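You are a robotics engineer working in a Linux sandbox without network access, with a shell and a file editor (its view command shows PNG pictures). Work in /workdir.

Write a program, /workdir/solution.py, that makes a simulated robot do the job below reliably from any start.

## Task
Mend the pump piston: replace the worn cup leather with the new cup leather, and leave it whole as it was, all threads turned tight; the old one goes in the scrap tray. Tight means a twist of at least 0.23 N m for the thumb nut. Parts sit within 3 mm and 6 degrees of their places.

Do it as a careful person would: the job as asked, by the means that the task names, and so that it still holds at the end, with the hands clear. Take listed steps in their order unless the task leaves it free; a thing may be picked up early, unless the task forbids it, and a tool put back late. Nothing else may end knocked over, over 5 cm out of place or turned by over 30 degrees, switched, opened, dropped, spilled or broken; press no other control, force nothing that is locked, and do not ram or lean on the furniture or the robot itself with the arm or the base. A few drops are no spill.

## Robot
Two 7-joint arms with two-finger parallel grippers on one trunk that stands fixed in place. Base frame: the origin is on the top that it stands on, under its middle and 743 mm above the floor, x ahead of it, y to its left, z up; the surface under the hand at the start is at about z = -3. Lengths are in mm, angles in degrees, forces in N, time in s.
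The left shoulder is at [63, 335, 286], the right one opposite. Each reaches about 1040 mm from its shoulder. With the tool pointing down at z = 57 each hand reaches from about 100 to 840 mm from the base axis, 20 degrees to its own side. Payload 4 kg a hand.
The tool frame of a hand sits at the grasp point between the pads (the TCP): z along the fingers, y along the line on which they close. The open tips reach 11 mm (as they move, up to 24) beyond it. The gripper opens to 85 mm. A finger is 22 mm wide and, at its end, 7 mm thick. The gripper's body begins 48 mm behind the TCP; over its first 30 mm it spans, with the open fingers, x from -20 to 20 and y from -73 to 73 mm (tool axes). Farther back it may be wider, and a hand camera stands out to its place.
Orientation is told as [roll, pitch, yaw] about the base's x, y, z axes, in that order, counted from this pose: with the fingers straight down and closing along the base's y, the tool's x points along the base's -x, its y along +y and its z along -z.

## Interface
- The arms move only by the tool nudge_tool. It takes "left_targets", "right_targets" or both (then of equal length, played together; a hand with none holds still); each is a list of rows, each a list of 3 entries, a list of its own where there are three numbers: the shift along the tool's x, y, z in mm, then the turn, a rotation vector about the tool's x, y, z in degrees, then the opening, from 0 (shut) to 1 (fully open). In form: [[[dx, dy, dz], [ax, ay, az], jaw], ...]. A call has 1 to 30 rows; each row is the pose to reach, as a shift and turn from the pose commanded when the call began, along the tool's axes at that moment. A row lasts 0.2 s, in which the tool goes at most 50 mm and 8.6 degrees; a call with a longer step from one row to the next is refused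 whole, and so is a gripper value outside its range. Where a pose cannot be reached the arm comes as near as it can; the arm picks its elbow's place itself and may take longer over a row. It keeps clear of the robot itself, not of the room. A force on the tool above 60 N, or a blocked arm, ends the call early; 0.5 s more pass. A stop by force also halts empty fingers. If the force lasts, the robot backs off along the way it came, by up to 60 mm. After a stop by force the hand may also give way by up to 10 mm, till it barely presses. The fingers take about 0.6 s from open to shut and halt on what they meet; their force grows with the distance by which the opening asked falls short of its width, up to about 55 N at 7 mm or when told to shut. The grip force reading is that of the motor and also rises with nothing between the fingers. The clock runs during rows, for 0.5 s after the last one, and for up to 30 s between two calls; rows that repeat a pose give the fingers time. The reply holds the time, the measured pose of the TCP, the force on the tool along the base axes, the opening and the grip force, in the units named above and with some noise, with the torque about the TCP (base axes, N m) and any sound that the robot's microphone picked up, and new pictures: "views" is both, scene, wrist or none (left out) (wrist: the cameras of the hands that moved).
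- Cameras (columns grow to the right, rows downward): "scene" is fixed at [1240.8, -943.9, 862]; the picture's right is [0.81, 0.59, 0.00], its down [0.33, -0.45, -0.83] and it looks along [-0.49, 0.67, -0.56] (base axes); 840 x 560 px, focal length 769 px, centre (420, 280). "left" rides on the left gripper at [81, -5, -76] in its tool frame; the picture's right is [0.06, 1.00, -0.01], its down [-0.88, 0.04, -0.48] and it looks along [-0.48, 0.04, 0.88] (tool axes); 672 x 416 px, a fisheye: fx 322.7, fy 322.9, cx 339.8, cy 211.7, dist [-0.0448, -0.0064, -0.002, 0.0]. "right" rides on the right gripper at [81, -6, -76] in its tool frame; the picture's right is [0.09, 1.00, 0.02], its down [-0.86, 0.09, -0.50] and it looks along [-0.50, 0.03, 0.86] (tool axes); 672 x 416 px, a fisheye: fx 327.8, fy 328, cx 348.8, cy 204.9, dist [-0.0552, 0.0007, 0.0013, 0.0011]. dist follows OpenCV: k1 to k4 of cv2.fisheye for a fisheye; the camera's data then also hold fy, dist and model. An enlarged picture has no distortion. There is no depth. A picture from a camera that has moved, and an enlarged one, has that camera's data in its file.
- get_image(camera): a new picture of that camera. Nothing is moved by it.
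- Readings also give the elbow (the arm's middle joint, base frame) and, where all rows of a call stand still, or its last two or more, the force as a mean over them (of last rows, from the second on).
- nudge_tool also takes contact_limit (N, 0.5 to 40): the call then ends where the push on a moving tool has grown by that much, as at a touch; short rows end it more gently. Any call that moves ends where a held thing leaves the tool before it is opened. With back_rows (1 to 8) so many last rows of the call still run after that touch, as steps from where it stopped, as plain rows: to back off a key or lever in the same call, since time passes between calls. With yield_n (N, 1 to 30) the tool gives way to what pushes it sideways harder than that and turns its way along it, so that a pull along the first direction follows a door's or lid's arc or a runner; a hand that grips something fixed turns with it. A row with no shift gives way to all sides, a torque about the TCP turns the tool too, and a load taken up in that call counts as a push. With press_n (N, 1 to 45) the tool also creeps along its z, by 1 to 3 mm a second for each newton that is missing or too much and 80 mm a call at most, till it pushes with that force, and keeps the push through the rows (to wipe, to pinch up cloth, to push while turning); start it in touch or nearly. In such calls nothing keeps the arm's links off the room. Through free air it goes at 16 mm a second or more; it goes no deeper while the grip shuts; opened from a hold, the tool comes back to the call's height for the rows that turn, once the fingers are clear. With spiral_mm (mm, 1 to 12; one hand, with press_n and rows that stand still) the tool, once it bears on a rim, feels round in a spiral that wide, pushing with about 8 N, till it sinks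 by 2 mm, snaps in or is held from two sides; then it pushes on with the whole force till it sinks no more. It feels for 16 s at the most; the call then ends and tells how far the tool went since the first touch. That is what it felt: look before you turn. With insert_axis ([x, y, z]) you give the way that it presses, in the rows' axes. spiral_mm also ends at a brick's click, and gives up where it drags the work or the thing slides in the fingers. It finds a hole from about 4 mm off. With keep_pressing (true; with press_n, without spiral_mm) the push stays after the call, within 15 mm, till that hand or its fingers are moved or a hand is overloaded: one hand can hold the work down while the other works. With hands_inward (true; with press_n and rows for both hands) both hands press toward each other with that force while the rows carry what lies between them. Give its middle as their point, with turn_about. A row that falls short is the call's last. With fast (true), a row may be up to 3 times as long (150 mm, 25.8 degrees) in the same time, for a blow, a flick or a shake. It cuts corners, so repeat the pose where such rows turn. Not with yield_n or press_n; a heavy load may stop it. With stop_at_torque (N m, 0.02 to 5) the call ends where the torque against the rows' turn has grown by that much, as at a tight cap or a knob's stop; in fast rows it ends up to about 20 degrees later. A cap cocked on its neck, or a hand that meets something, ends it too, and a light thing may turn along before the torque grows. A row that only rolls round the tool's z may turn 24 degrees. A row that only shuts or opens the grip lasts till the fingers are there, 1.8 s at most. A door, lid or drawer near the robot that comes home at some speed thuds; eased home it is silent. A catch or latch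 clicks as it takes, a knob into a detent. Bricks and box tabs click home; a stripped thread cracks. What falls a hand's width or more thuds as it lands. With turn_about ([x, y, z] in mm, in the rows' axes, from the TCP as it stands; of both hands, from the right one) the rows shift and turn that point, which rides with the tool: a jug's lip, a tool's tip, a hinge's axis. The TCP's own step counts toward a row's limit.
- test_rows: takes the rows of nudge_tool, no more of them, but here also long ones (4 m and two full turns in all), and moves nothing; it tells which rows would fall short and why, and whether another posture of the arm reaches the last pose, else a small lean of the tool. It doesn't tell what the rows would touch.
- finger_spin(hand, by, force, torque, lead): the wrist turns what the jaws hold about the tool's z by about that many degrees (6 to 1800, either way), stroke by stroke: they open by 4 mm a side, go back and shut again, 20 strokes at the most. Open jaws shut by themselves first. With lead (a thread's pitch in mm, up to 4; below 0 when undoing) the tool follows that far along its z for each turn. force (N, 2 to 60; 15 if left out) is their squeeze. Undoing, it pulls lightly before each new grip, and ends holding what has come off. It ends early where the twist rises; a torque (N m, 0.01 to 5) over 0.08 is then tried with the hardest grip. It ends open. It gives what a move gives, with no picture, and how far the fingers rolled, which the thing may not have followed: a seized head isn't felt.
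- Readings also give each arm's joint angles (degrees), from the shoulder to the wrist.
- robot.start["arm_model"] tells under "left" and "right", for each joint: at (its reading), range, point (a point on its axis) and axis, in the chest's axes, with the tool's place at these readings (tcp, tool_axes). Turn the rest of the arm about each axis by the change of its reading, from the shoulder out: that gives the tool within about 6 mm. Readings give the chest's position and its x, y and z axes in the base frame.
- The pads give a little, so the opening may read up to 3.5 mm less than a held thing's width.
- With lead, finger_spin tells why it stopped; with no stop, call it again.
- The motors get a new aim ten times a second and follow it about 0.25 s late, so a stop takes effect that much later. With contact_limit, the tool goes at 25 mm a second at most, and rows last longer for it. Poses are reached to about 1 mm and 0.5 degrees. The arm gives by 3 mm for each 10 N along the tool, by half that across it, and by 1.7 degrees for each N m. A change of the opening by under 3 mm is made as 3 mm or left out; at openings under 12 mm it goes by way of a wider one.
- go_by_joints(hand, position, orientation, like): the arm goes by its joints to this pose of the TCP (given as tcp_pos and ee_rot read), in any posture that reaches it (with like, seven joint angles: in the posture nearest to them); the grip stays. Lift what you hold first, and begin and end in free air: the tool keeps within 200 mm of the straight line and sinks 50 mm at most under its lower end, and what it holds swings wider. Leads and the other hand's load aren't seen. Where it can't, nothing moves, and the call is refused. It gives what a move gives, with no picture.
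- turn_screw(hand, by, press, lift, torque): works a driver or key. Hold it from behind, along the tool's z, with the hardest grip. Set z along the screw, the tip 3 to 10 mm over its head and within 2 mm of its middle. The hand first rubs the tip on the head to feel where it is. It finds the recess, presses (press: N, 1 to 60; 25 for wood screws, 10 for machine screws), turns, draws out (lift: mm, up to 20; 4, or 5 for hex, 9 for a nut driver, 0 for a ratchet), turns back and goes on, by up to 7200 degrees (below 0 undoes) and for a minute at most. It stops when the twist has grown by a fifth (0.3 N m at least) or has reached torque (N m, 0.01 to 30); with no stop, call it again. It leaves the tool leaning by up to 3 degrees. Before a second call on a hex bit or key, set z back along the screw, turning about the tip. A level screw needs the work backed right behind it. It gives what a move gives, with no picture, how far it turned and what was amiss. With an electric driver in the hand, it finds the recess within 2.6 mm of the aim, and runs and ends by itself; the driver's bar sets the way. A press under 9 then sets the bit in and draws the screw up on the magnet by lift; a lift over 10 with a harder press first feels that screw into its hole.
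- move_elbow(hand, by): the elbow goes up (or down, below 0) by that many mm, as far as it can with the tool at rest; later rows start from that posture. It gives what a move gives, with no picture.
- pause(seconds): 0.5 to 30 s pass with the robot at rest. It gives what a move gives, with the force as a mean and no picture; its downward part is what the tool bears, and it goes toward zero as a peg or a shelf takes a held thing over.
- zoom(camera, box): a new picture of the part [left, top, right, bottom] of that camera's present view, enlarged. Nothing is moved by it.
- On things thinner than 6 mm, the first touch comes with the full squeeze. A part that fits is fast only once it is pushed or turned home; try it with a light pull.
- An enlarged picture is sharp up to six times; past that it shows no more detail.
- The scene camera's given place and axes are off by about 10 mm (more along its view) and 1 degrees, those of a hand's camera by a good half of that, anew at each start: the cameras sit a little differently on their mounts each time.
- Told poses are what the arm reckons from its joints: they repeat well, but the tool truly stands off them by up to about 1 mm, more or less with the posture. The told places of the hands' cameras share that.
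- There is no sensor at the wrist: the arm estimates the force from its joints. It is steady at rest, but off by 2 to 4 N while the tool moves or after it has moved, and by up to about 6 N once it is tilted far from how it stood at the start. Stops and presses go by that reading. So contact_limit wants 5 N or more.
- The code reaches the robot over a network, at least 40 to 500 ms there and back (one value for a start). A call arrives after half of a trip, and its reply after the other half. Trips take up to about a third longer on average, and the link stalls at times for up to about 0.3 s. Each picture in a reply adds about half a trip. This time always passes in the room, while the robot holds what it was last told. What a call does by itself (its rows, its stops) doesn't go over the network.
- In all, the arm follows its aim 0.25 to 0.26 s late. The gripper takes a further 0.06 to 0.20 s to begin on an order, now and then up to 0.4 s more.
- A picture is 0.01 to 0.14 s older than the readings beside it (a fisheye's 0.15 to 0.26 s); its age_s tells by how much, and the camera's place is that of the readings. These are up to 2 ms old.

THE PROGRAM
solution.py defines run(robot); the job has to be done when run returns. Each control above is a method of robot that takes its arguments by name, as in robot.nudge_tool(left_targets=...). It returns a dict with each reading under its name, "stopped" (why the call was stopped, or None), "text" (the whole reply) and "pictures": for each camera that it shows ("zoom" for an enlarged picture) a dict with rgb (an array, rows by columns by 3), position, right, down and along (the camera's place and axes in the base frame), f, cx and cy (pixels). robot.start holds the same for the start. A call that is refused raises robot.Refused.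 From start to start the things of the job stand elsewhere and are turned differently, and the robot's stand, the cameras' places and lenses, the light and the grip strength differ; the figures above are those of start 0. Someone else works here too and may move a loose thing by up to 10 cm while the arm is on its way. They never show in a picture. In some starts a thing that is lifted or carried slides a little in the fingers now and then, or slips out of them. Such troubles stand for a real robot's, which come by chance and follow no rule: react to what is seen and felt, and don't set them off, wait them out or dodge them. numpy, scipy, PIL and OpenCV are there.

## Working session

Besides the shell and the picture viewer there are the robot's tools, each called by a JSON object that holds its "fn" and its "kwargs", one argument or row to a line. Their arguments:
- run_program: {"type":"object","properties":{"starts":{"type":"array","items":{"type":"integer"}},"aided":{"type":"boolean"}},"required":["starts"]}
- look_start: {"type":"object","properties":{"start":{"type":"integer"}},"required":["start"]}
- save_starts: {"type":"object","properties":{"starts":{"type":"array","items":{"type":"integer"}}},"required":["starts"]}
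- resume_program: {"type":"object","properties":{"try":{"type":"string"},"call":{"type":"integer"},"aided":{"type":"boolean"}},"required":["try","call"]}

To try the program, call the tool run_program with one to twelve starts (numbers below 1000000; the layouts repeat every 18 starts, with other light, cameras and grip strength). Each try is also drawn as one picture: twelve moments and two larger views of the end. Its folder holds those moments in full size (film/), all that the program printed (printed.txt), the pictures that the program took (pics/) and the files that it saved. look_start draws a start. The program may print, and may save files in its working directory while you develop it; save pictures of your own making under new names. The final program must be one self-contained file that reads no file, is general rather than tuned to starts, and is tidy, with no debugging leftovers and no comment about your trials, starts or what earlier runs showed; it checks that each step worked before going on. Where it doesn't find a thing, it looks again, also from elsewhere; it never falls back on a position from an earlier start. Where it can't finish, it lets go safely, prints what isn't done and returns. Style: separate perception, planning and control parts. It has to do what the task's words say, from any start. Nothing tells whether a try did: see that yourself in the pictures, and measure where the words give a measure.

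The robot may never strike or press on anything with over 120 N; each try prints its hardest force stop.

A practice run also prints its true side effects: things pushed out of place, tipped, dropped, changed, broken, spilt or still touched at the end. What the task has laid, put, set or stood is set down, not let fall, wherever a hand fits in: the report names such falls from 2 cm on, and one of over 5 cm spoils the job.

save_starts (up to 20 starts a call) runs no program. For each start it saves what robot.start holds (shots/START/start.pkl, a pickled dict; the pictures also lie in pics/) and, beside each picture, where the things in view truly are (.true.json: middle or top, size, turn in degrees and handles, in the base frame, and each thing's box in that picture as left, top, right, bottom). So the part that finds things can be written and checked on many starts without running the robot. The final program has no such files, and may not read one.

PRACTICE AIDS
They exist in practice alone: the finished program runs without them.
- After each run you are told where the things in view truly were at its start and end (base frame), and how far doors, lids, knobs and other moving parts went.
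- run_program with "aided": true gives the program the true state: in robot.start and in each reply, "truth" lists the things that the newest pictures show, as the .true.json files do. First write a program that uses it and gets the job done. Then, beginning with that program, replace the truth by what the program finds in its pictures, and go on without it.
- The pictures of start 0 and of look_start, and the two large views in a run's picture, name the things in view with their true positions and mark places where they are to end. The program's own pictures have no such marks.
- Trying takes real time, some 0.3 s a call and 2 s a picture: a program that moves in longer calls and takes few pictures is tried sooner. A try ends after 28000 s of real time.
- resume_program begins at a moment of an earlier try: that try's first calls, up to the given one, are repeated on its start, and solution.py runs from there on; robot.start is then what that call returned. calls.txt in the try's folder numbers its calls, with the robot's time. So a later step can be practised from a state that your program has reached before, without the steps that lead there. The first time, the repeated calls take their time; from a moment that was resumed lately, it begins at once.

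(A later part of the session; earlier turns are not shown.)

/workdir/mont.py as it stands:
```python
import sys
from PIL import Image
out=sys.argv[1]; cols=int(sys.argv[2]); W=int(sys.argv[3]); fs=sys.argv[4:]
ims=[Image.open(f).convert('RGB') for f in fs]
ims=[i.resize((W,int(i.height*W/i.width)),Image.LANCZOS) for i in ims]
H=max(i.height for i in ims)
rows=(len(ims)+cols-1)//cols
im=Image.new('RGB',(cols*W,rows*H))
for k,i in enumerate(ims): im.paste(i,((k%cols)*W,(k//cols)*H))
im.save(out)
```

```bash
cd /workdir && cat dev/spy.py dev/e7.py
```

```text
import pickle,time
np.set_printoptions(precision=1,suppress=True,linewidth=200)
SKIP=('clock','chest','_tcp_pos','_ee_rot','_force','_mean force','_wrist_torque','_width','_grip_force','_joint angles','_elbow','joints allow','head pan','stopped')
class Spy:
    def __init__(s,robot):
        s.r=robot; s.start=robot.start; s.Refused=robot.Refused; s.T={t['name']:t for t in robot.start.get('truth') or []}; s.meta=[]; s.tag=''; s.last=robot.start; s.t0=time.time()
    def __getattr__(s,name):
        def f(**kw):
            r=getattr(s.r,name)(**kw)
            for t in r.get('truth') or []: s.T.setdefault(t['name'],{}).update(t)
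            if 'clock' in r and 'left_width' in r and name not in('get_image','zoom'):
                s.last=r
                side=kw.get('hand') or ('left' if 'left_targets' in kw else 'right'); g=lambda k:r.get(side+'_'+k)
                extra=[l for l in r['text'].split('\n') if not any(k in l.split(':')[0] for k in SKIP)]
                print(' ',name[:6],r['clock'],int(time.time()-s.t0),side[0],g('tcp_pos'),g('ee_rot'),'F',g('mean force') or g('force'),'T',g('wrist_torque')[2],'w',g('width'),g('grip_force'),'j',np.round(g('joint angles')).astype(int).tolist(),(r['stopped'] or '')[:110],extra or '')
            for c,p in (r.get('pictures') or {}).items():
                s.meta.append(dict(tag=s.tag,cam=kw.get('camera',c),kind=c,pic={k:v for k,v in p.items() if k!='rgb'},truth=r.get('truth'),read={k:v for k,v in s.last.items() if 'tcp' in k or 'rot' in k or 'width' in k}))
                pickle.dump(s.meta,open('meta.pkl','wb'))
            return r
        return f
def proj(c,p):
    d=np.array(p,float)-c['position']; q=np.array([d@c['right'],d@c['down'],d@c['along']])
    if c.get('model')=='fisheye':
        r=np.hypot(q[0],q[1]); th=np.arctan2(r,q[2]); k=c['dist']
        td=th*(1+k[0]*th**2+k[1]*th**4+k[2]*th**6+k[3]*th**8)
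        return c['cx']+c['f']*td*q[0]/r, c['cy']+c['fy']*td*q[1]/r
    return c['cx']+c['f']*q[0]/q[2], c['cy']+c['f']*q[1]/q[2]
def run(robot):
    try: job(Spy(robot))
    except Trouble as e: print('#TROUBLE',e)
    print('.'*1500)
def job(robot):
    T=robot.T; st=robot.start
    H={s:Hand(robot,s) for s in ('left','right')}
    for s,h in H.items():
        h.m=ArmModel(st,s); c=st['pictures'][s]; h.mount={k:h.axes.T@(c[k]-(h.p if k=='position' else 0)) for k in ('position','right','down','along')}
    def go(h,*goals,step=30,settle=0,ts=7.5,**kw):
        path=[h.m.unwound(h.pose,h.joints)]+[h.m.unwound(g) for g in goals]
        r=h.follow(subdivided(path,step,ts)+[goals[-1]]*settle,**kw)
        if r and 'contact_limit' not in kw: print('#STOP',robot.tag,r)
        return r
    def zoom(h,p,rad,tag):
        robot.tag=tag
        c=dict(st['pictures'][h.side]); c.update({k:h.axes@v+(h.p if k=='position' else 0) for k,v in h.mount.items()})
        u,v=proj(c,p); k=c['f']*rad/np.linalg.norm(np.array(p)-c['position'])
        robot.zoom(camera=h.side,box=[max(0,u-k),max(0,v-k),min(672,u+k),min(416,v+k)])
    def raw(cam,tag): robot.tag=tag; robot.get_image(camera=cam)
    def show(n): print('#',robot.tag,n,T[n]['centre'],T[n]['yaw'],T[n]['tilt'])
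    nut=dict(T['thumb nut']); ax=lambda z:at_height(nut['centre'],z); top=ax(nut['foot_top_z'][1])
    z0=T['new cup leather']['foot_top_z'][0]; S=T['new cup leather']['size'][0]/55
    a,b=H['right'],H['left']
    if not a.m.reaches(Pose(ax(60),0)): a,b=b,a
    def inner(h,p):
        r=apart(p,h.m.shoulder); return at_height(h.m.shoulder+level(h.m.azimuth(p))*min(r,590),335)
    def byj(h,P,bend):
        h.call('go_by_joints',position=P.p.tolist(),orientation=Rotation.from_matrix(P.axes@TOOL_DOWN).as_euler('xyz',degrees=True).tolist(),like=h.m.posture(P,bend).tolist()); print('   like',h.m.posture(P,bend))
    def elbow(h):
        if abs(h.joints[2])>20: h.call('move_elbow',by=300)
    def rest(h):
        az=-15 if h.side=='right' else 0
        P=Pose(at_height(h.m.shoulder+450*level(az),370),az,0)
        if h.p[2]<280: go(h,Pose(at_height(h.p,200),h.pose.heading),Pose(inner(h,h.p),h.pose.heading),P,step=45)
        else: go(h,Pose(at_height(h.p,370),h.pose.heading),P,step=45)
    def enter(h,P):
        go(h,Pose(inner(h,P.p),P.heading),P,step=45,settle=1)
    def calib(h):
        az=h.m.azimuth(top); far=apart(top,h.m.shoulder)>580
        for i,(rel,tilt,q) in enumerate([(100,0,(0,0,90)),(100,0,(0,0,40)),(20 if far else 80,35,(0,0,45)),(40 if far else 60,25,(40,0,160)),(0,0,(45,40,50)),(-90,0,(45,-40,50)),(-90,0,(0,0,40))]):
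            P=Pose(top,az+rel*h.m.sense,tilt); P=P.shifted(-P.axes@np.array(q,float))
            if not h.m.reaches(P): print('#skip',i); continue
            if i==0: enter(h,P)
            else: go(h,P,settle=1)
            zoom(h,top-UP*20,50,'calib%d'%i)
            if i in (0,2,3,6): raw(h.side,'calib%d'%i)
    for h in (a,b):
        rest(h); byj(h,Pose(h.p,h.pose.heading),1)
    raw('scene','survey'); calib(a); elbow(a)
    az=a.m.azimuth(top)
    # spots
    def clear(p):
        d=[apart(p,s)-30 for s in spots.values()]+[apart(p,top)-75,apart(p,T['new cup leather']['centre'])-45,apart(p,T['scrap tray']['top'])-85,apart(p,T['firebrick']['centre'])-60,apart(p,(0,0))-100,apart(p,(60,-330))-120]
        if 'pump piston leaflet' in T:
            L=T['pump piston leaflet']; d.append((np.array(L['centre'])-p)@level(L['yaw']+90)-L['size'][1]/2-30)
        else: d.append(p[0]-150)
        return min(d)
    spots={}
    for n in ('valve cage','thumb nut','valve weight','valve rubber','brass follower'):
        C=[ax(z0)+r*level(t) for r in range(110,260,10) for t in range(0,360,10)]
        hh=H['left'] if n=='brass follower' else a
        C=[p for p in C if clear(p)>40 and all(k.m.reaches(Pose(at_height(p,z),0)) for k in (a,hh) for z in (20,170))]
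        if n=='valve cage': C=[p for p in C if p[0]>top[0]+60]
        spots[n]=C[0]
    Z=lambda z:z0+z*S
    # name: grip width, foot on rod, tip height over foot, height, extra opening
    PT={'thumb nut':(31,95.2,3,14.3,16),'valve cage':(21,36.3,50,59,16),'valve weight':(25,61.3,2.5,12,16),'valve rubber':(35,53.5,1.5,8,16),'brass follower':(27,30.5,14,23,11)}
    rod=Z(109.5)
    def held(h,n,tag,off):
        zoom(h,h.p+h.axes[:,2]*off,40 if n!='valve cage' else 50,tag+' '+n); show(n)
        if h.read('grip_force')<3 or h.width<10: 
            robot.pause(seconds=3); raw('scene','lost'); raw(h.side,'lost'); show(n); raise Trouble('lost '+n)
    def park(h,n,hd):
        w,f,t,ht,ex=PT[n]; dz=t*S+tip_reach(w*S); s=spots[n]
        go(h,Pose(ax(rod+8+dz),hd),step=8,settle=1); held(h,n,'off',15)
        go(h,Pose(at_height(s,rod+8+dz),hd),Pose(s+UP*(dz+8),hd))
        go(h,Pose(s+UP*(dz-8),hd),step=1.5,contact_limit=6)
        if h.width<10: held(h,n,'down',15)
        h.set_opening(w*S+ex); go(h,h.pose.raised(45),settle=1); zoom(h,s+UP*ht/2,50,'parked '+n); show(n)
        go(h,Pose(at_height(s,rod+50),hd)); elbow(h)
    def grab(h,n,foot,hd):
        w,f,t,ht,ex=PT[n]; dz=t*S+tip_reach(w*S)
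        h.opening=w*S+ex
        go(h,Pose(foot+UP*(dz+ht*S+15),hd),step=20)
        go(h,Pose(foot+UP*dz,hd),step=5,contact_limit=8); h.set_opening(0 if n!='valve rubber' else w*S-4)
    go(a,Pose(ax(rod+50),az)); grab(a,'thumb nut',ax(nut['foot_top_z'][0]),az)
    z=a.pose.p[2]; a.set_opening(31*S+9); pitch=1.45*S
    for i in range(16):
        go(a,Pose(ax(z),az-120),ts=22); a.set_opening(0); z+=pitch*240/360
        go(a,Pose(ax(z),az+120),ts=22,stop_at_torque=1.2,bound=True)
        if z-3*S-tip_reach(31*S)>Z(103):
            z1=a.p[2]; go(a,a.pose.raised(3),bound=True,settle=1); print('# pull',a.p[2]-z1)
            if a.p[2]-z1>1.5: break
            go(a,a.pose.raised(-3),bound=True)
        a.set_opening(31*S+9)
    go(a,a.pose.raised(12),step=5); park(a,'thumb nut',az)
    for n in ('valve cage','valve weight','valve rubber'):
        a.opening=70; go(a,Pose(ax(rod+40),az),settle=1); zoom(a,ax(Z(70)),60,'stack '+n)
        grab(a,n,ax(Z(PT[n][1])),az); park(a,n,az)
        for m in PT: show(m) if m in T else 0
        show('worn cup leather')
        if apart(T['worn cup leather']['centre'],top)>5: raise Trouble('stuck')
    a.opening=70; go(a,Pose(ax(rod+40),az),settle=1); zoom(a,ax(Z(70)),60,'stack brass follower')
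    R,L=H['right'],H['left']; azl=L.m.azimuth(top)
    hd=R.m.azimuth(top)+55 if a is R else 150
    rest(a)
    G=Pose(ax(Z(35)),hd,75); G=G.shifted(-G.axes[:,2]*10); B=G.shifted(-G.axes[:,2]*50)
    R.set_opening(80); ST=Pose(at_height(B.p-level(hd)*60,300 if a is R else 200),hd,75 if a is R else 55); byj(R,ST,-1); go(R,B.raised(120),B.raised(20)); go(R,G,step=5,contact_limit=10); R.set_opening(55*S-4)
    hl=hd-180 if abs(wrap(hd-180-azl))<90 else hd
    enter(L,Pose(ax(rod+60),hl)); grab(L,'brass follower',ax(Z(30.5)),hl)
    go(L,L.pose.raised(40),step=4)
    R.set_opening(80); go(R,B.raised(20),B.raised(120),ST,step=20); byj(R,Pose(at_height(R.m.shoulder+450*level(-15),370),-15),1)
    park(L,'brass follower',hl); rest(L)
    # worn leather
    tray=np.array(T['scrap tray']['top']); hd=az+70 if a is R else 160
    def lean(foot,hd):
        P=Pose(foot+UP*9*S,hd,40); return P.shifted(-P.axes[:,2]*(tip_reach(55*S)-5)+P.axes[:,0]*5)
    G=lean(ax(Z(26.8)),hd); R.opening=80
    go(R,G.raised(115),settle=1); zoom(R,ax(Z(60)),50,'stack worn cup leather'); go(R,G.raised(25),step=20); go(R,G,step=5,contact_limit=8); R.set_opening(55*S-5)
    go(R,G.raised(83*S+10),step=8,settle=1); held(R,'worn cup leather','off',12)
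    P=lean(tray,R.m.azimuth(tray)+(0 if apart(tray,R.m.shoulder)>700 else 70))
    go(R,Pose(at_height(P.p,R.p[2]),P.heading,40),settle=1); raw('right','tray'); P=lean(np.array(T['scrap tray']['top']),P.heading); go(R,P.raised(40),P.raised(25)); go(R,P.raised(-5),step=3,contact_limit=6)
    R.set_opening(55*S+6); go(R,R.pose.raised(80),step=15,settle=1); raw('right','in tray'); show('worn cup leather')
    go(R,R.pose.raised(80))
    if a is L: rest(R); enter(L,Pose(ax(200),az))
    n='new cup leather'; a.opening=80
    for k in range(3):
        c=at_height(T[n]['centre'],z0)
        hd=min(range(50,150,10),key=lambda x:abs(x-95)/10-min(80,min(apart(c-level(x)*d,top) for d in range(0,150,10)))) if a is R else az-70
        G=lean(c,hd); go(a,G.raised(160),G.raised(60),settle=1); zoom(a,c+UP*8,50,'table '+n); raw(a.side,'table '+n); show(n)
        if apart(c,T[n]['centre'])<2: break
    go(a,G.raised(25)); go(a,G,step=5,contact_limit=8); a.set_opening(55*S-5)
    def thread(n,G,f,w):
        up=rod-f+5
        go(a,replace(a.pose,p=at_height(a.p,G.p[2]+up+5)),G.raised(up+5),G.raised(up),settle=1); held(a,n,'over',15)
        r=go(a,G.raised(-6),step=4,contact_limit=10,bound=True); print('# miss',n,a.p[2]-G.p[2])
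        if a.p[2]-G.p[2]>20:
            a.follow([a.pose]*2,press_n=8,spiral_mm=4,insert_axis=(a.axes.T@-UP).tolist()); go(a,replace(G,p=at_height(a.p,G.p[2]-6)),step=4,contact_limit=10); print('# miss2',n,a.p[2]-G.p[2])
        zoom(a,a.p,50,'seated '+n); show(n)
        a.set_opening(w); go(a,a.pose.raised(max(30,rod+40-a.p[2])),step=15,settle=1); zoom(a,ax(Z(70)),60,'built '+n); show(n)
    thread(n,lean(ax(Z(26.8)),az+70*a.m.sense),Z(26.8),75)
    for n in ('brass follower','valve rubber','valve weight','valve cage','thumb nut'):
        w,f,t,ht,ex=PT[n]; dz=t*S+tip_reach(w*S); a.opening=70
        for k in range(3):
            c=at_height(T[n]['centre'],z0); go(a,Pose(at_height(c,rod+50),az),Pose(c+UP*(ht*S+35),az),settle=1); zoom(a,c+UP*ht/2,50,'table '+n); raw(a.side,'table '+n); show(n)
            if apart(c,T[n]['centre'])<2: break
            go(a,Pose(at_height(c,rod+50),az))
        grab(a,n,c,az)
        if n!='thumb nut': thread(n,Pose(ax(Z(f)+dz),az),Z(f),w*S+ex)
    go(a,Pose(at_height(c,rod+dz+10),az),Pose(ax(rod+dz+10),az),Pose(ax(rod+dz+4),az),settle=1); held(a,n,'over',15)
    go(a,Pose(ax(rod+dz-12),az),step=2,contact_limit=6); zoom(a,a.p,50,'seated '+n); show(n)
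    z=a.p[2]-1; print('# nut sits',a.p[2]-dz-rod)
    for i in range(6):
        z-=pitch*(240 if i else 120)/360; go(a,Pose(ax(z),az-120),ts=22,stop_at_torque=0.5,bound=True); a.set_opening(31*S+9); go(a,Pose(ax(z),az+120),ts=22)
        if i<2 or i==5: zoom(a,ax(Z(95)),40,'spin'); show(n)
        a.set_opening(0)
    for i in range(7):
        r=a.call('finger_spin',by=1800,force=30,lead=pitch,torque=0.35); raw(a.side,'spin'); show(n)
        if r['stopped']: break
    a.set_opening(70); go(a,a.pose.raised(40),step=10,settle=1); zoom(a,ax(Z(70)),60,'built '+n); show(n)
```

```bash
cd /workdir && grep -v "aim " runs/016_start9/printed.txt | tail -22 | cut -c1-330; echo ------; grep -v "aim " runs/016_start4/printed.txt | tail -24 | cut -c1-330
```

```text
  File "solution.py", line 323, in run
    try: job(Spy(robot))
         ~~~^^^^^^^^^^^^
  File "solution.py", line 434, in job
    R.set_opening(80); go(R,B.raised(20),B.raised(120),ST,step=20); byj(R,Pose(at_height(R.m.shoulder+450*level(-15),370),-15),1)
                                                                    ~~~^^^^^^^^^^^^^^^^^^^^^^^^^^^^^^^^^^^^^^^^^^^^^^^^^^^^^^^^^^
  File "solution.py", line 350, in byj
    h.call('go_by_joints',position=P.p.tolist(),orientation=Rotation.from_matrix(P.axes@TOOL_DOWN).as_euler('xyz',degrees=True).tolist(),like=h.m.posture(P,bend).tolist()); print('   like',h.m.posture(P,bend))
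    ~~~~~~^^^^^^^^^^^^^^^^^^^^^^^^^^^^^^^^^^^^^^^^^^^^^^^^^^^^^^^^^^^^^^^^^^^^^^^^^^^^^^^^^^^^^^^^^^^^^^^^^^^^^^^^^^^^^^^^^^^^^^^^^^^^^^^^^^^^^^^^^^^^^^^^^^^^^^^^^^^^^^^^^
  File "solution.py", line 242, in call
    self.reading = getattr(self.robot, control)(hand=self.side, **arguments)
                   ~~~~~~~~~~~~~~~~~~~~~~~~~~~~^^^^^^^^^^^^^^^^^^^^^^^^^^^^^
  File "solution.py", line 303, in f
    r=getattr(s.r,name)(**kw)
           ~~~~~~~~~~~~^^
Refused: it found no way there; nothing moved
------
  nudge_ 230.7 201 r [433.8, -140.6, 145.1] [-0.1, 0.0, -153.3] F [-1.0, 0.8, 0.3] T 0.13 w 70.7 0.1 j [17, 27, -14, 105, 8, 49, -8]  
  nudge_ 234.7 204 r [495.9, -445.2, 369.4] [0.0, -0.2, 165.3] F [-0.3, 0.1, 0.9] T 0.04 w 70.7 0.0 j [-13, 19, 4, 72, -1, 89, 1]  
  nudge_ 236.6 205 r [495.4, -446.4, 369.1] [-0.1, -0.2, 165.3] F [-0.17, 0.02, 0.82] T 0.0 w 80.6 0.1 j [-13, 19, 4, 72, -1, 89, 2]  
  go_by_ 246.4 210 r [417.1, -258.3, 300.4] [0.0, 75.0, -98.1] F [0.1, -0.4, -0.1] T -0.08 w 80.6 0.0 j [-36, 31, 0, 116, 121, -91, -29]  
   like [-35.4  31.2   0.  116.5 120.8 -91.  -28.4]
  nudge_ 248.8 211 r [425.9, -198.3, 65.6] [-0.1, 75.2, -98.1] F [0.4, -1.5, 2.5] T -0.08 w 80.6 0.1 j [-30, 66, -3, 118, 109, -71, 3]  
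  nudge_ 251.7 213 r [432.3, -158.4, 42.9] [4.2, 74.7, -94.1] F [0.7, -1.3, 1.3] T -0.14 w 80.6 0.1 j [-26, 70, -6, 118, 103, -67, 8] stopped in row 12 (right hand): the force on the tool changed by as much as was asked; the commanded pose now  
  nudge_ 253.0 215 r [432.3, -158.4, 42.8] [4.0, 74.8, -94.3] F [0.78, -1.47, 1.03] T -0.1 w 54.1 12.8 j [-26, 70, -6, 118, 103, -67, 8]  
  nudge_ 257.4 223 l [433.5, -140.8, 164.9] [0.0, 0.1, 81.7] F [-0.1, -0.6, 0.5] T -0.07 w 85.1 0.1 j [41, 48, -23, 62, 18, 72, 36]  
  nudge_ 258.8 226 l [433.3, -141.0, 102.2] [0.1, 0.0, 81.7] F [0.5, 0.3, 0.6] T -0.07 w 37.8 0.0 j [41, 52, -22, 67, 19, 65, 35]  
  nudge_ 261.1 230 l [433.8, -141.4, 71.9] [0.1, 0.5, 81.6] F [0.0, 0.2, -0.4] T 0.21 w 37.8 0.1 j [41, 54, -22, 69, 20, 60, 34] stopped in row 8 (left hand): the force on the tool changed by as much as was asked (hand on the other arm); t 
  nudge_ 262.4 232 l [434.0, -141.7, 74.6] [-0.2, 0.1, 81.6] F [1.04, -0.84, 2.12] T -0.08 w 9.6 56.6 j [41, 54, -22, 68, 20, 61, 34]  
  nudge_ 265.2 237 l [434.2, -141.8, 74.7] [0.5, 0.0, 81.5] F [19.1, -23.7, -29.9] T 0.03 w 9.6 56.4 j [41, 54, -22, 68, 20, 62, 35]  
  nudge_ 266.5 238 r [432.3, -158.7, 42.4] [3.7, 75.3, -94.5] F [0.35, 0.46, 1.53] T -0.21 w 80.0 0.1 j [-26, 70, -7, 118, 103, -67, 8]  
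  nudge_ 270.5 241 r [413.7, -258.9, 299.3] [2.8, 75.2, -95.5] F [0.8, -0.8, 1.5] T -0.13 w 80.0 0.1 j [-38, 31, -2, 117, 122, -90, -28]  
  go_by_ 280.6 247 r [494.5, -446.7, 369.8] [0.0, 0.0, 165.0] F [0.6, 1.0, 0.7] T 0.07 w 80.0 0.1 j [-14, 19, 2, 72, -1, 89, 1]  
   like [-15.   18.8   0.   72.1   0.   89.1  -0. ]
  nudge_ 282.8 249 l [434.3, -141.7, 74.9] [0.5, 0.2, 81.5] F [1.4, -0.5, 3.2] T 0.17 w 9.6 56.4 j [41, 54, -22, 68, 19, 62, 35] stopped in row 9 (left hand): the arm was blocked (hand on something outside); the commanded pose is now the m ['stops so far: 1']
#STOP stack brass follower stopped in row 9 (left hand): the arm was blocked (hand on something outside); the commanded pose is now the measured one
# off brass follower brass follower [435.0, -141.0, 38.0] 1.0 0
  pause 286.4 252 r [494.5, -446.6, 370.1] [0.0, 0.1, 165.0] F [0.4, 0.97, 0.19] T 0.06 w 80.0 0.1 j [-14, 19, 2, 72, -1, 89, 1]  ['stops so far: 1']
# lost brass follower [435.0, -141.0, 38.0] 1.0 0
#TROUBLE lost brass follower
..........................................................................................................................................................................................................................................................................................................................................
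```

```bash
cd /workdir && python -c "
import pickle
m=pickle.load(open('runs/016_start8/meta.pkl','rb'))
import os
print(sorted(os.listdir('runs/016_start8/pics'))[:8], len(m))
for i,x in enumerate(m): print(i,x['tag'],x['cam'],x['kind'],end=' | ')
print(m[1]['pic'])
print(m[1]['truth'])
"; ls runs
```

```text
['000_left.json', '000_left.png', '000_right.json', '000_right.png', '000_scene.json', '000_scene.png', '009_scene.json', '009_scene.png'] 64
0 survey scene scene | 1 calib0 right zoom | 2 calib0 right right | 3 calib1 right zoom | 4 calib2 right zoom | 5 calib2 right right | 6 calib3 right zoom | 7 calib3 right right | 8 calib4 right zoom | 9 calib5 right zoom | 10 calib6 right zoom | 11 calib6 right right | 12 off thumb nut right zoom | 13 parked thumb nut right zoom | 14 stack valve cage right zoom | 15 off valve cage right zoom | 16 parked valve cage right zoom | 17 stack valve weight right zoom | 18 off valve weight right zoom | 19 parked valve weight right zoom | 20 stack valve rubber right zoom | 21 off valve rubber right zoom | 22 parked valve rubber right zoom | 23 stack brass follower right zoom | 24 off brass follower left zoom | 25 parked brass follower left zoom | 26 stack worn cup leather right zoom | 27 off worn cup leather right zoom | 28 tray right right | 29 in tray right right | 30 table new cup leather right zoom | 31 table new cup leather right right | 32 over new cup leather right zoom | 33 seated new cup leather right zoom | 34 built new cup leather right zoom | 35 table brass follower right zoom | 36 table brass follower right right | 37 over brass follower right zoom | 38 seated brass follower right zoom | 39 built brass follower right zoom | 40 table valve rubber right zoom | 41 table valve rubber right right | 42 over valve rubber right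 zoom | 43 seated valve rubber right zoom | 44 built valve rubber right zoom | 45 table valve weight right zoom | 46 table valve weight right right | 47 over valve weight right zoom | 48 seated valve weight right zoom | 49 built valve weight right zoom | 50 table valve cage right zoom | 51 table valve cage right right | 52 over valve cage right zoom | 53 seated valve cage right zoom | 54 built valve cage right zoom | 55 table thumb nut right zoom | 56 table thumb nut right right | 57 over thumb nut right zoom | 58 seated thumb nut right zoom | 59 spin right zoom | 60 spin right zoom | 61 spin right zoom | 62 spin right right | 63 built thumb nut right zoom | {'position': array([520.6,   9.4, 268.2]), 'right': array([0.7488, 0.6619, 0.0354]), 'down': array([ 0.56  , -0.6603,  0.5004]), 'along': array([ 0.3545, -0.3549, -0.865 ]), 'f': 1216.9, 'cx': 450.0, 'cy': 490.0, 'age_s': 0.248}
[{'name': 'new cup leather', 'centre': [652.0, -162.0, 1.0], 'size': [57.0, 57.0, 17.0], 'yaw': -54.0, 'tilt': 0, 'foot_top_z': [-8.0, 9.0]}, {'name': 'brass follower', 'centre': [566.0, -57.0, 36.0], 'size': [47.0, 47.0, 24.0], 'yaw': 1.0, 'tilt': 0, 'foot_top_z': [24.0, 48.0]}, {'name': 'valve rubber', 'centre': [566.0, -57.0, 52.0], 'size': [36.0, 36.0, 8.0], 'yaw': 1.0, 'tilt': 0, 'foot_top_z': [48.0, 56.0]}, {'name': 'valve weight', 'centre': [566.0, -57.0, 62.0], 'size': [26.0, 26.0, 13.0], 'yaw': 1.0, 'tilt': 0, 'foot_top_z': [56.0, 69.0]}, {'name': 'valve cage', 'centre': [566.0, -57.0, 60.0], 'size': [46.0, 46.0, 61.0], 'yaw': 1.0, 'tilt': 0, 'foot_top_z': [30.0, 90.0]}, {'name': 'thumb nut', 'centre': [566.0, -57.0, 98.0], 'size': [32.0, 32.0, 15.0], 'yaw': 148.0, 'tilt': 0, 'foot_top_z': [91.0, 106.0]}, {'name': 'worn cup leather', 'centre': [566.0, -57.0, 28.0], 'size': [57.0, 57.0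, 17.0], 'yaw': 1.0, 'tilt': 0, 'foot_top_z': [20.0, 37.0]}, {'name': 'scrap tray', 'top': [845.0, -15.0, -4.0], 'size': [129.0, 98.0], 'yaw': 9.0}, {'name': 'pump piston leaflet', 'centre': [457.0, 180.0, 121.0], 'size': [409.0, 188.0, 258.0], 'yaw': 11.0, 'tilt': 0, 'foot_top_z': [-8.0, 250.0]}, {'name': 'firebrick', 'centre': [399.0, -280.0, 3.0], 'size': [97.0, 54.0, 22.0], 'yaw': 23.0, 'tilt': 0, 'foot_top_z': [-8.0, 14.0]}, {'name': 'scrap tray', 'centre': [845.0, -15.0, 6.0], 'size': [139.0, 107.0, 27.0], 'yaw': 9.0, 'tilt': 0, 'foot_top_z': [-8.0, 19.0]}]
002_start0
003_start0
005_start0
006_start0
007_start0
008_start0
009_start0
010_start0
011_start0
012_start1
012_start3
013_start1
014_start1
015_start10
015_start13
015_start2
015_start3
015_start5
015_start7
016_start4
016_start8
016_start9
```

```bash
cd /workdir && grep -v "aim " runs/016_start9/printed.txt | grep -n "go_by" | cut -c1-200; grep -v "aim " runs/016_start9/printed.txt | tail -34 | head -14 | cut -c1-300; grep -v "aim " runs/016_start8/printed.txt | grep -A12 "go_by.*75\.0" | cut -c1-250 | head -16; python mont.py /tmp/m.png 6 330 $(ls runs/016_start8/pics/*zoom.png | head -24)
```

```text
3:  go_by_ 8.4 4 r [494.3, -446.9, 369.6] [0.1, -0.1, 165.0] F [-0.2, 1.9, 1.6] T -0.1 w 85.2 0.1 j [-15, 19, 0, 72, 0, 89, 0]  
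7:  go_by_ 17.0 8 l [510.5, 329.4, 369.7] [0.0, -0.2, 179.7] F [0.1, 0.1, -1.3] T -0.16 w 85.2 0.0 j [1, 19, 1, 72, 0, 89, 1]  
146:  go_by_ 271.8 237 r [529.6, -243.5, 299.5] [-0.2, 75.1, -103.1] F [-0.9, 0.4, -0.3] T -0.17 w 80.8 0.0 j [-28, 37, -2, 104, 111, -86, -38]  
172:    h.call('go_by_joints',position=P.p.tolist(),orientation=Rotation.from_matrix(P.axes@TOOL_DOWN).as_euler('xyz',degrees=True).tolist(),like=h.m.posture(P,bend).tolist()); print('   like',h.m.pos
  nudge_ 283.8 252 l [556.3, -127.5, 169.5] [0.0, 0.0, 77.3] F [0.5, -1.2, -0.5] T -0.11 w 85.2 0.1 j [38, 61, -20, 34, 18, 87, 54]  
  nudge_ 285.4 255 l [556.3, -128.6, 106.1] [-0.1, 0.0, 77.3] F [-0.3, -0.7, 0.4] T -0.05 w 38.4 0.1 j [37, 63, -20, 41, 18, 78, 53]  
  nudge_ 287.9 261 l [556.5, -129.6, 77.6] [-0.2, 0.7, 77.1] F [0.5, 0.4, 2.0] T -0.01 w 38.4 0.0 j [36, 64, -20, 44, 18, 74, 53] stopped in row 8 (left hand): the force on the tool changed by as much as was asked (hand on the other arm); t 
  nudge_ 289.6 265 l [554.9, -128.8, 77.7] [0.2, 0.3, 77.1] F [-0.79, 0.16, 3.16] T -0.02 w 9.5 92.8 j [36, 64, -20, 44, 18, 74, 53]  
  nudge_ 293.1 274 l [555.0, -128.8, 77.9] [0.3, 0.3, 76.9] F [-2.3, 0.5, -2.7] T -0.18 w 9.5 92.9 j [36, 64, -20, 43, 18, 74, 53] stopped in row 11 (left hand): the arm was blocked (hand on the other arm); the commanded pose is now the meas ['stops so far: 1']
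#STOP stack brass follower stopped in row 11 (left hand): the arm was blocked (hand on the other arm); the commanded pose is now the measured one
  nudge_ 294.6 277 r [553.7, -136.7, 40.5] [-0.3, 73.0, -102.8] F [-0.68, -0.23, 0.52] T -0.17 w 80.1 0.0 j [-16, 69, -5, 102, 96, -69, -10]  ['stops so far: 1']
  nudge_ 296.2 279 r [545.8, -166.6, 26.2] [-1.2, 63.6, -104.2] F [0.7, 2.1, 0.7] T 0.01 w 80.1 0.0 j [-16, 64, -3, 105, 98, -62, -13] stopped in row 4 (right hand): the force on the tool passed its limit at 60 N (the readings are from after the ['stops so far: 2, the hardest at 60 N']
#STOP stack brass follower stopped in row 4 (right hand): the force on the tool passed its limit at 60 N (the readings are from after the stop) (hand on the other arm); the commanded pose is now the measured one
Traceback (most recent call last):
```

View /tmp/m.png

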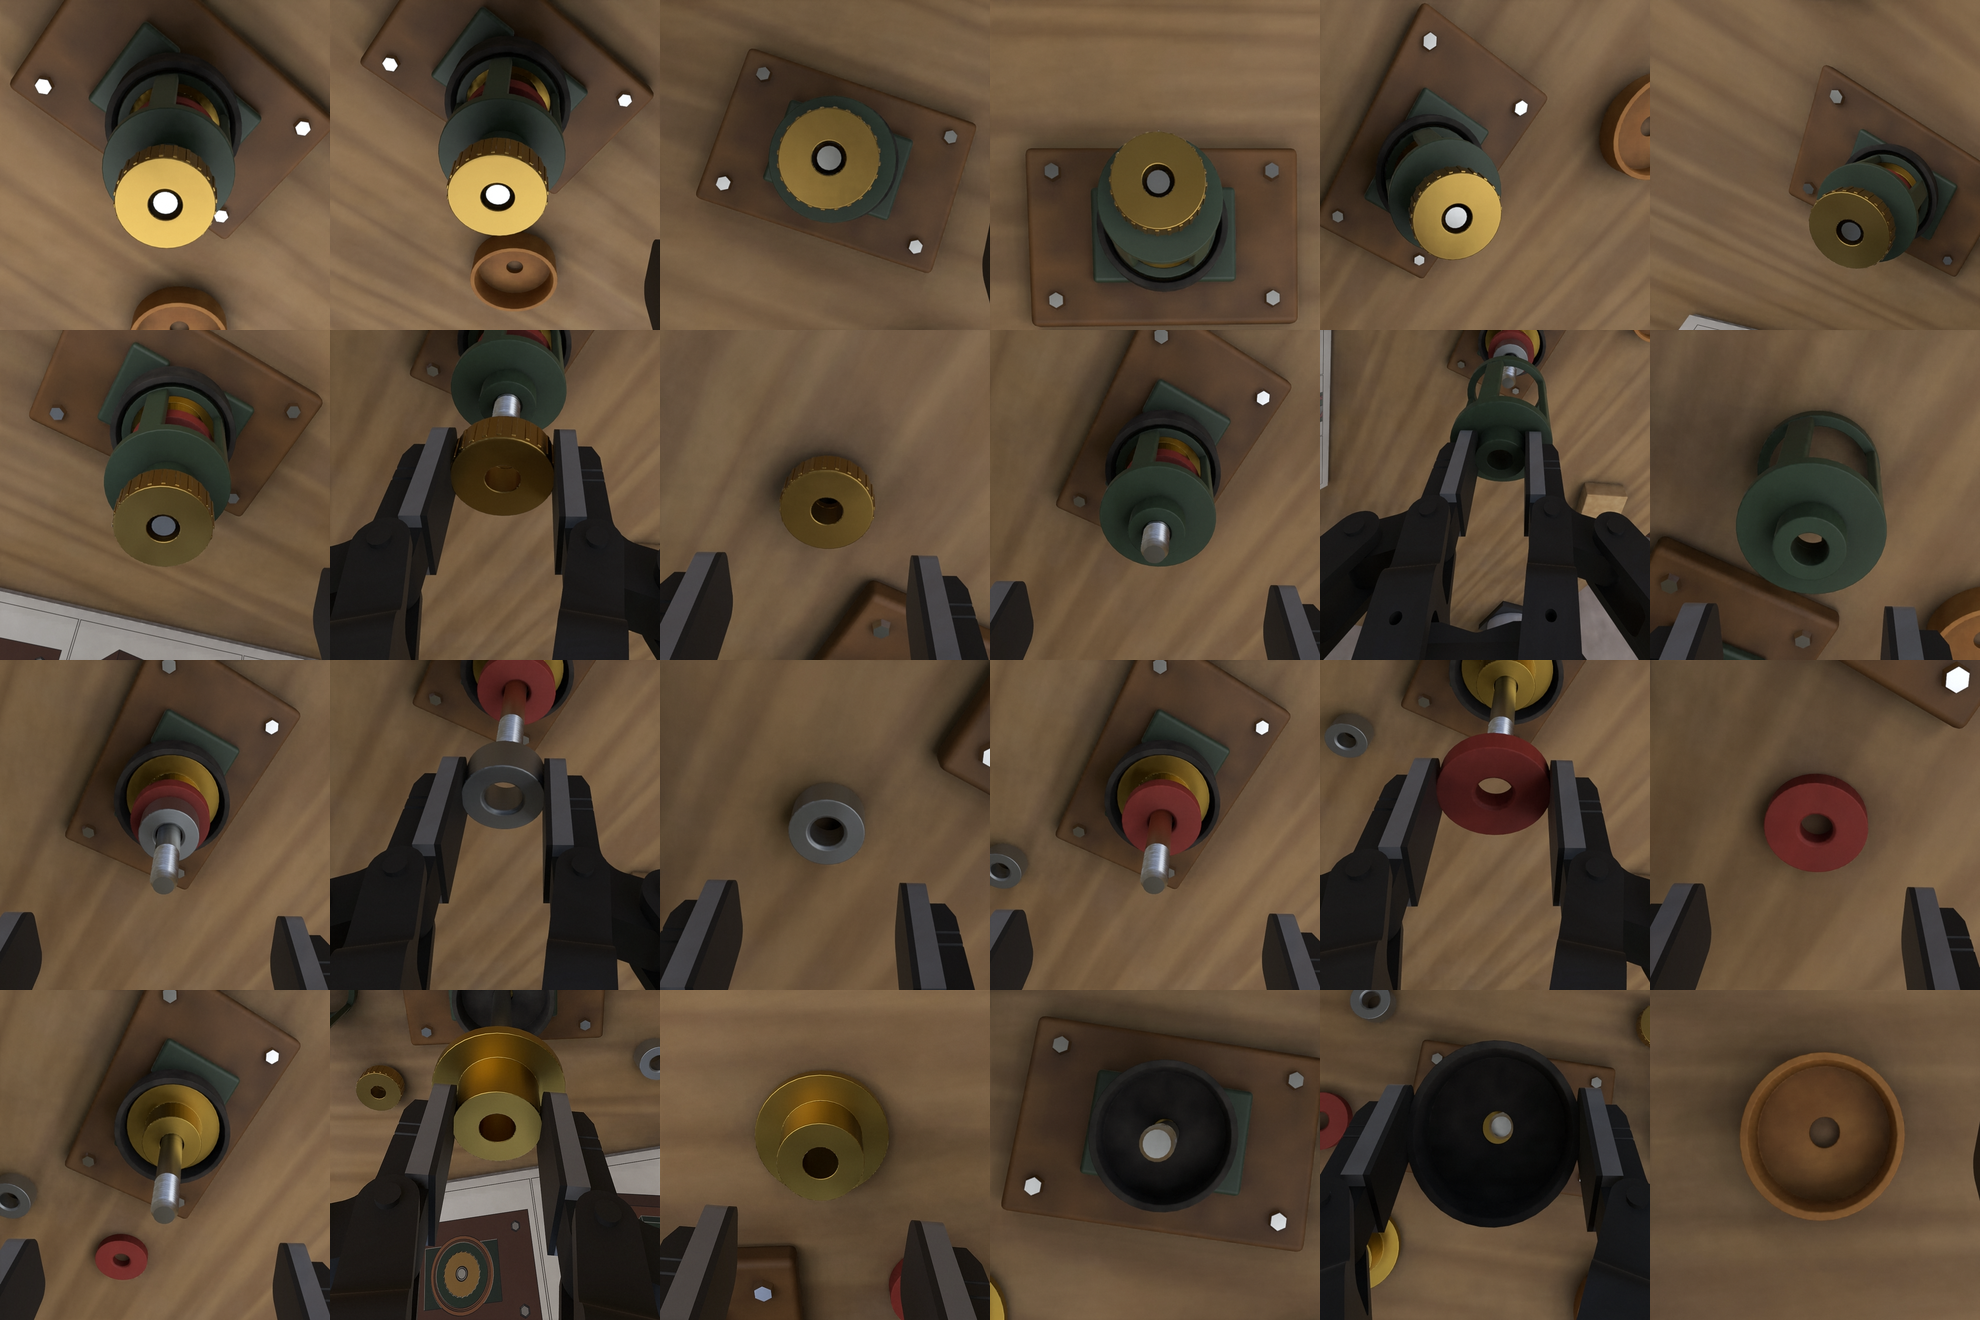

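```bash
cd /workdir && ls runs/016_start4 runs/016_start4/film; grep -n "251.7\|248.8" runs/016_start4/calls.txt | cut -c1-400; python - <<'E'
import pickle
m=pickle.load(open('runs/016_start4/meta.pkl','rb'))
for t in m[0]['truth']: print(t)
for t in m[-2]['truth']: print(t)
E
python mont.py /tmp/m.png 3 640 $(ls runs/016_start4/film/* | tail -4 | head -2) $(ls runs/016_start4/pics/*scene.png | tail -1)
```

```text
runs/016_start4:
calls.txt
film
film.png
meta.pkl
pics
printed.txt
solution.py

runs/016_start4/film:
00_0s.png
01_20s.png
02_39s.png
03_55s.png
04_77s.png
05_94s.png
06_117s.png
07_140s.png
08_176s.png
09_208s.png
10_262s.png
11_287s.png
148:148 248.8 s nudge_tool
149:149 251.7 s nudge_tool
{'name': 'new cup leather', 'centre': [571.0, -133.0, 4.0], 'size': [55.0, 55.0, 16.0], 'yaw': 28.0, 'tilt': 0, 'foot_top_z': [-4.0, 12.0]}
{'name': 'brass follower', 'centre': [434.0, -141.0, 38.0], 'size': [45.0, 45.0, 23.0], 'yaw': 1.0, 'tilt': 0, 'foot_top_z': [26.0, 50.0]}
{'name': 'valve rubber', 'centre': [434.0, -141.0, 53.0], 'size': [35.0, 35.0, 8.0], 'yaw': 1.0, 'tilt': 0, 'foot_top_z': [50.0, 57.0]}
{'name': 'valve weight', 'centre': [434.0, -141.0, 63.0], 'size': [25.0, 25.0, 13.0], 'yaw': 1.0, 'tilt': 0, 'foot_top_z': [57.0, 70.0]}
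{'name': 'valve cage', 'centre': [434.0, -141.0, 62.0], 'size': [45.0, 45.0, 59.0], 'yaw': 1.0, 'tilt': 0, 'foot_top_z': [32.0, 91.0]}
{'name': 'thumb nut', 'centre': [434.0, -141.0, 99.0], 'size': [31.0, 31.0, 14.0], 'yaw': -143.0, 'tilt': 0, 'foot_top_z': [92.0, 106.0]}
{'name': 'worn cup leather', 'centre': [434.0, -141.0, 31.0], 'size': [55.0, 55.0, 16.0], 'yaw': 1.0, 'tilt': 0, 'foot_top_z': [23.0, 39.0]}
{'name': 'scrap tray', 'top': [745.0, -93.0, 0.0], 'size': [115.0, 96.0], 'yaw': 17.0}
{'name': 'pump piston leaflet', 'centre': [409.0, 114.0, 131.0], 'size': [428.0, 196.0, 270.0], 'yaw': -1.0, 'tilt': 0, 'foot_top_z': [-4.0, 266.0]}
{'name': 'tallow crock', 'centre': [693.0, 252.0, 28.0], 'size': [67.0, 67.0, 64.0], 'yaw': 53.0, 'tilt': 0, 'foot_top_z': [-4.0, 59.0]}
{'name': 'new cup leather', 'centre': [571.0, -133.0, 4.0], 'size': [55.0, 55.0, 16.0], 'yaw': 28.0, 'tilt': 0, 'foot_top_z': [-4.0, 12.0]}
{'name': 'brass follower', 'centre': [435.0, -141.0, 38.0], 'size': [45.0, 45.0, 23.0], 'yaw': 1.0, 'tilt': 0, 'foot_top_z': [26.0, 50.0]}
{'name': 'valve rubber', 'centre': [343.0, -218.0, -1.0], 'size': [35.0, 35.0, 8.0], 'yaw': 2.0, 'tilt': 0, 'foot_top_z': [-4.0, 3.0]}
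{'name': 'valve weight', 'centre': [314.0, -141.0, 2.0], 'size': [25.0, 25.0, 13.0], 'yaw': 2.0, 'tilt': 0, 'foot_top_z': [-4.0, 8.0]}
{'name': 'valve cage', 'centre': [517.0, -225.0, 25.0], 'size': [45.0, 45.0, 59.0], 'yaw': 0.0, 'tilt': 0, 'foot_top_z': [-4.0, 54.0]}
{'name': 'thumb nut', 'centre': [341.0, -64.0, 3.0], 'size': [31.0, 31.0, 14.0], 'yaw': -17.0, 'tilt': 0, 'foot_top_z': [-4.0, 10.0]}
{'name': 'worn cup leather', 'centre': [435.0, -141.0, 31.0], 'size': [55.0, 55.0, 16.0], 'yaw': 1.0, 'tilt': 0, 'foot_top_z': [23.0, 39.0]}
{'name': 'scrap tray', 'top': [745.0, -93.0, 0.0], 'size': [115.0, 96.0], 'yaw': 17.0}
{'name': 'pump piston leaflet', 'centre': [409.0, 114.0, 131.0], 'size': [428.0, 196.0, 270.0], 'yaw': -1.0, 'tilt': 0, 'foot_top_z': [-4.0, 266.0]}
{'name': 'scrap tray', 'centre': [745.0, -93.0, 9.0], 'size': [125.0, 106.0, 26.0], 'yaw': 17.0, 'tilt': 0, 'foot_top_z': [-4.0, 22.0]}
{'name': 'firebrick', 'centre': [211.0, -367.0, 7.0], 'size': [97.0, 54.0, 22.0], 'yaw': 50.0, 'tilt': 0, 'foot_top_z': [-4.0, 18.0]}
```

View /tmp/m.png

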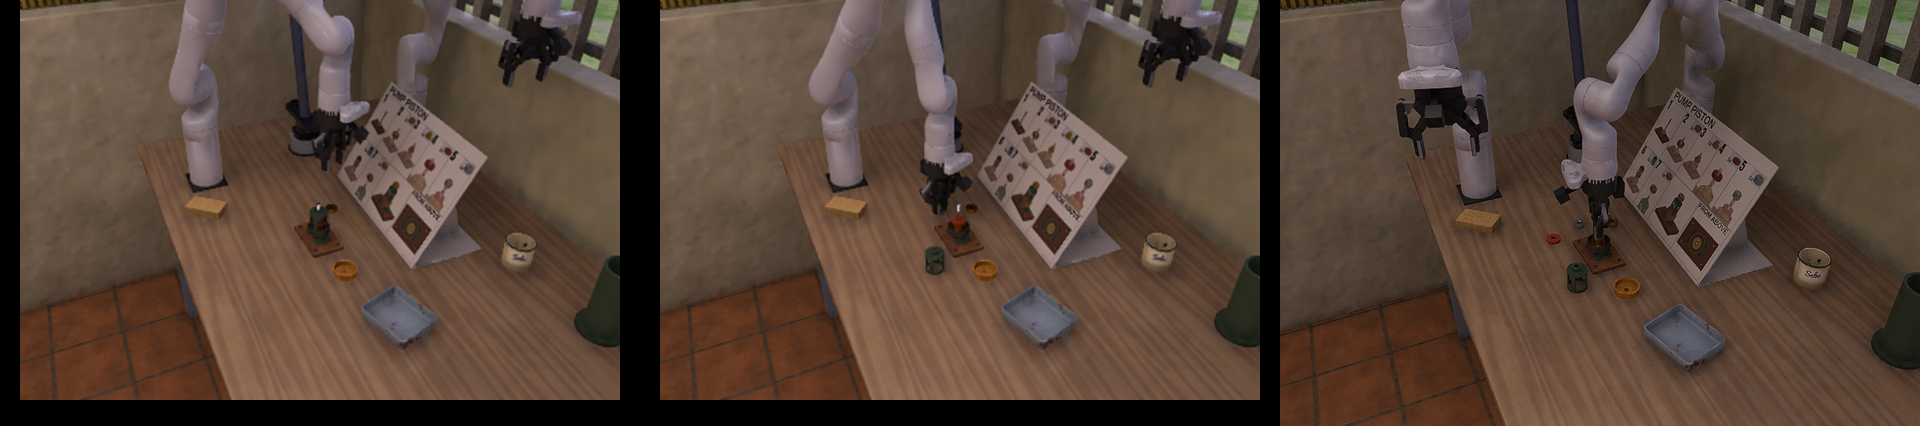

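```bash
cd /workdir && python mont.py /tmp/m.png 3 660 $(python - <<'E'
import pickle,glob
m=pickle.load(open('runs/016_start8/meta.pkl','rb'))
f=sorted(glob.glob('runs/016_start8/pics/*.png'))[3:]
print(' '.join(f[i] for i in (16,25,30,34,39,57)))
E
)
```

```text
(no output)
```

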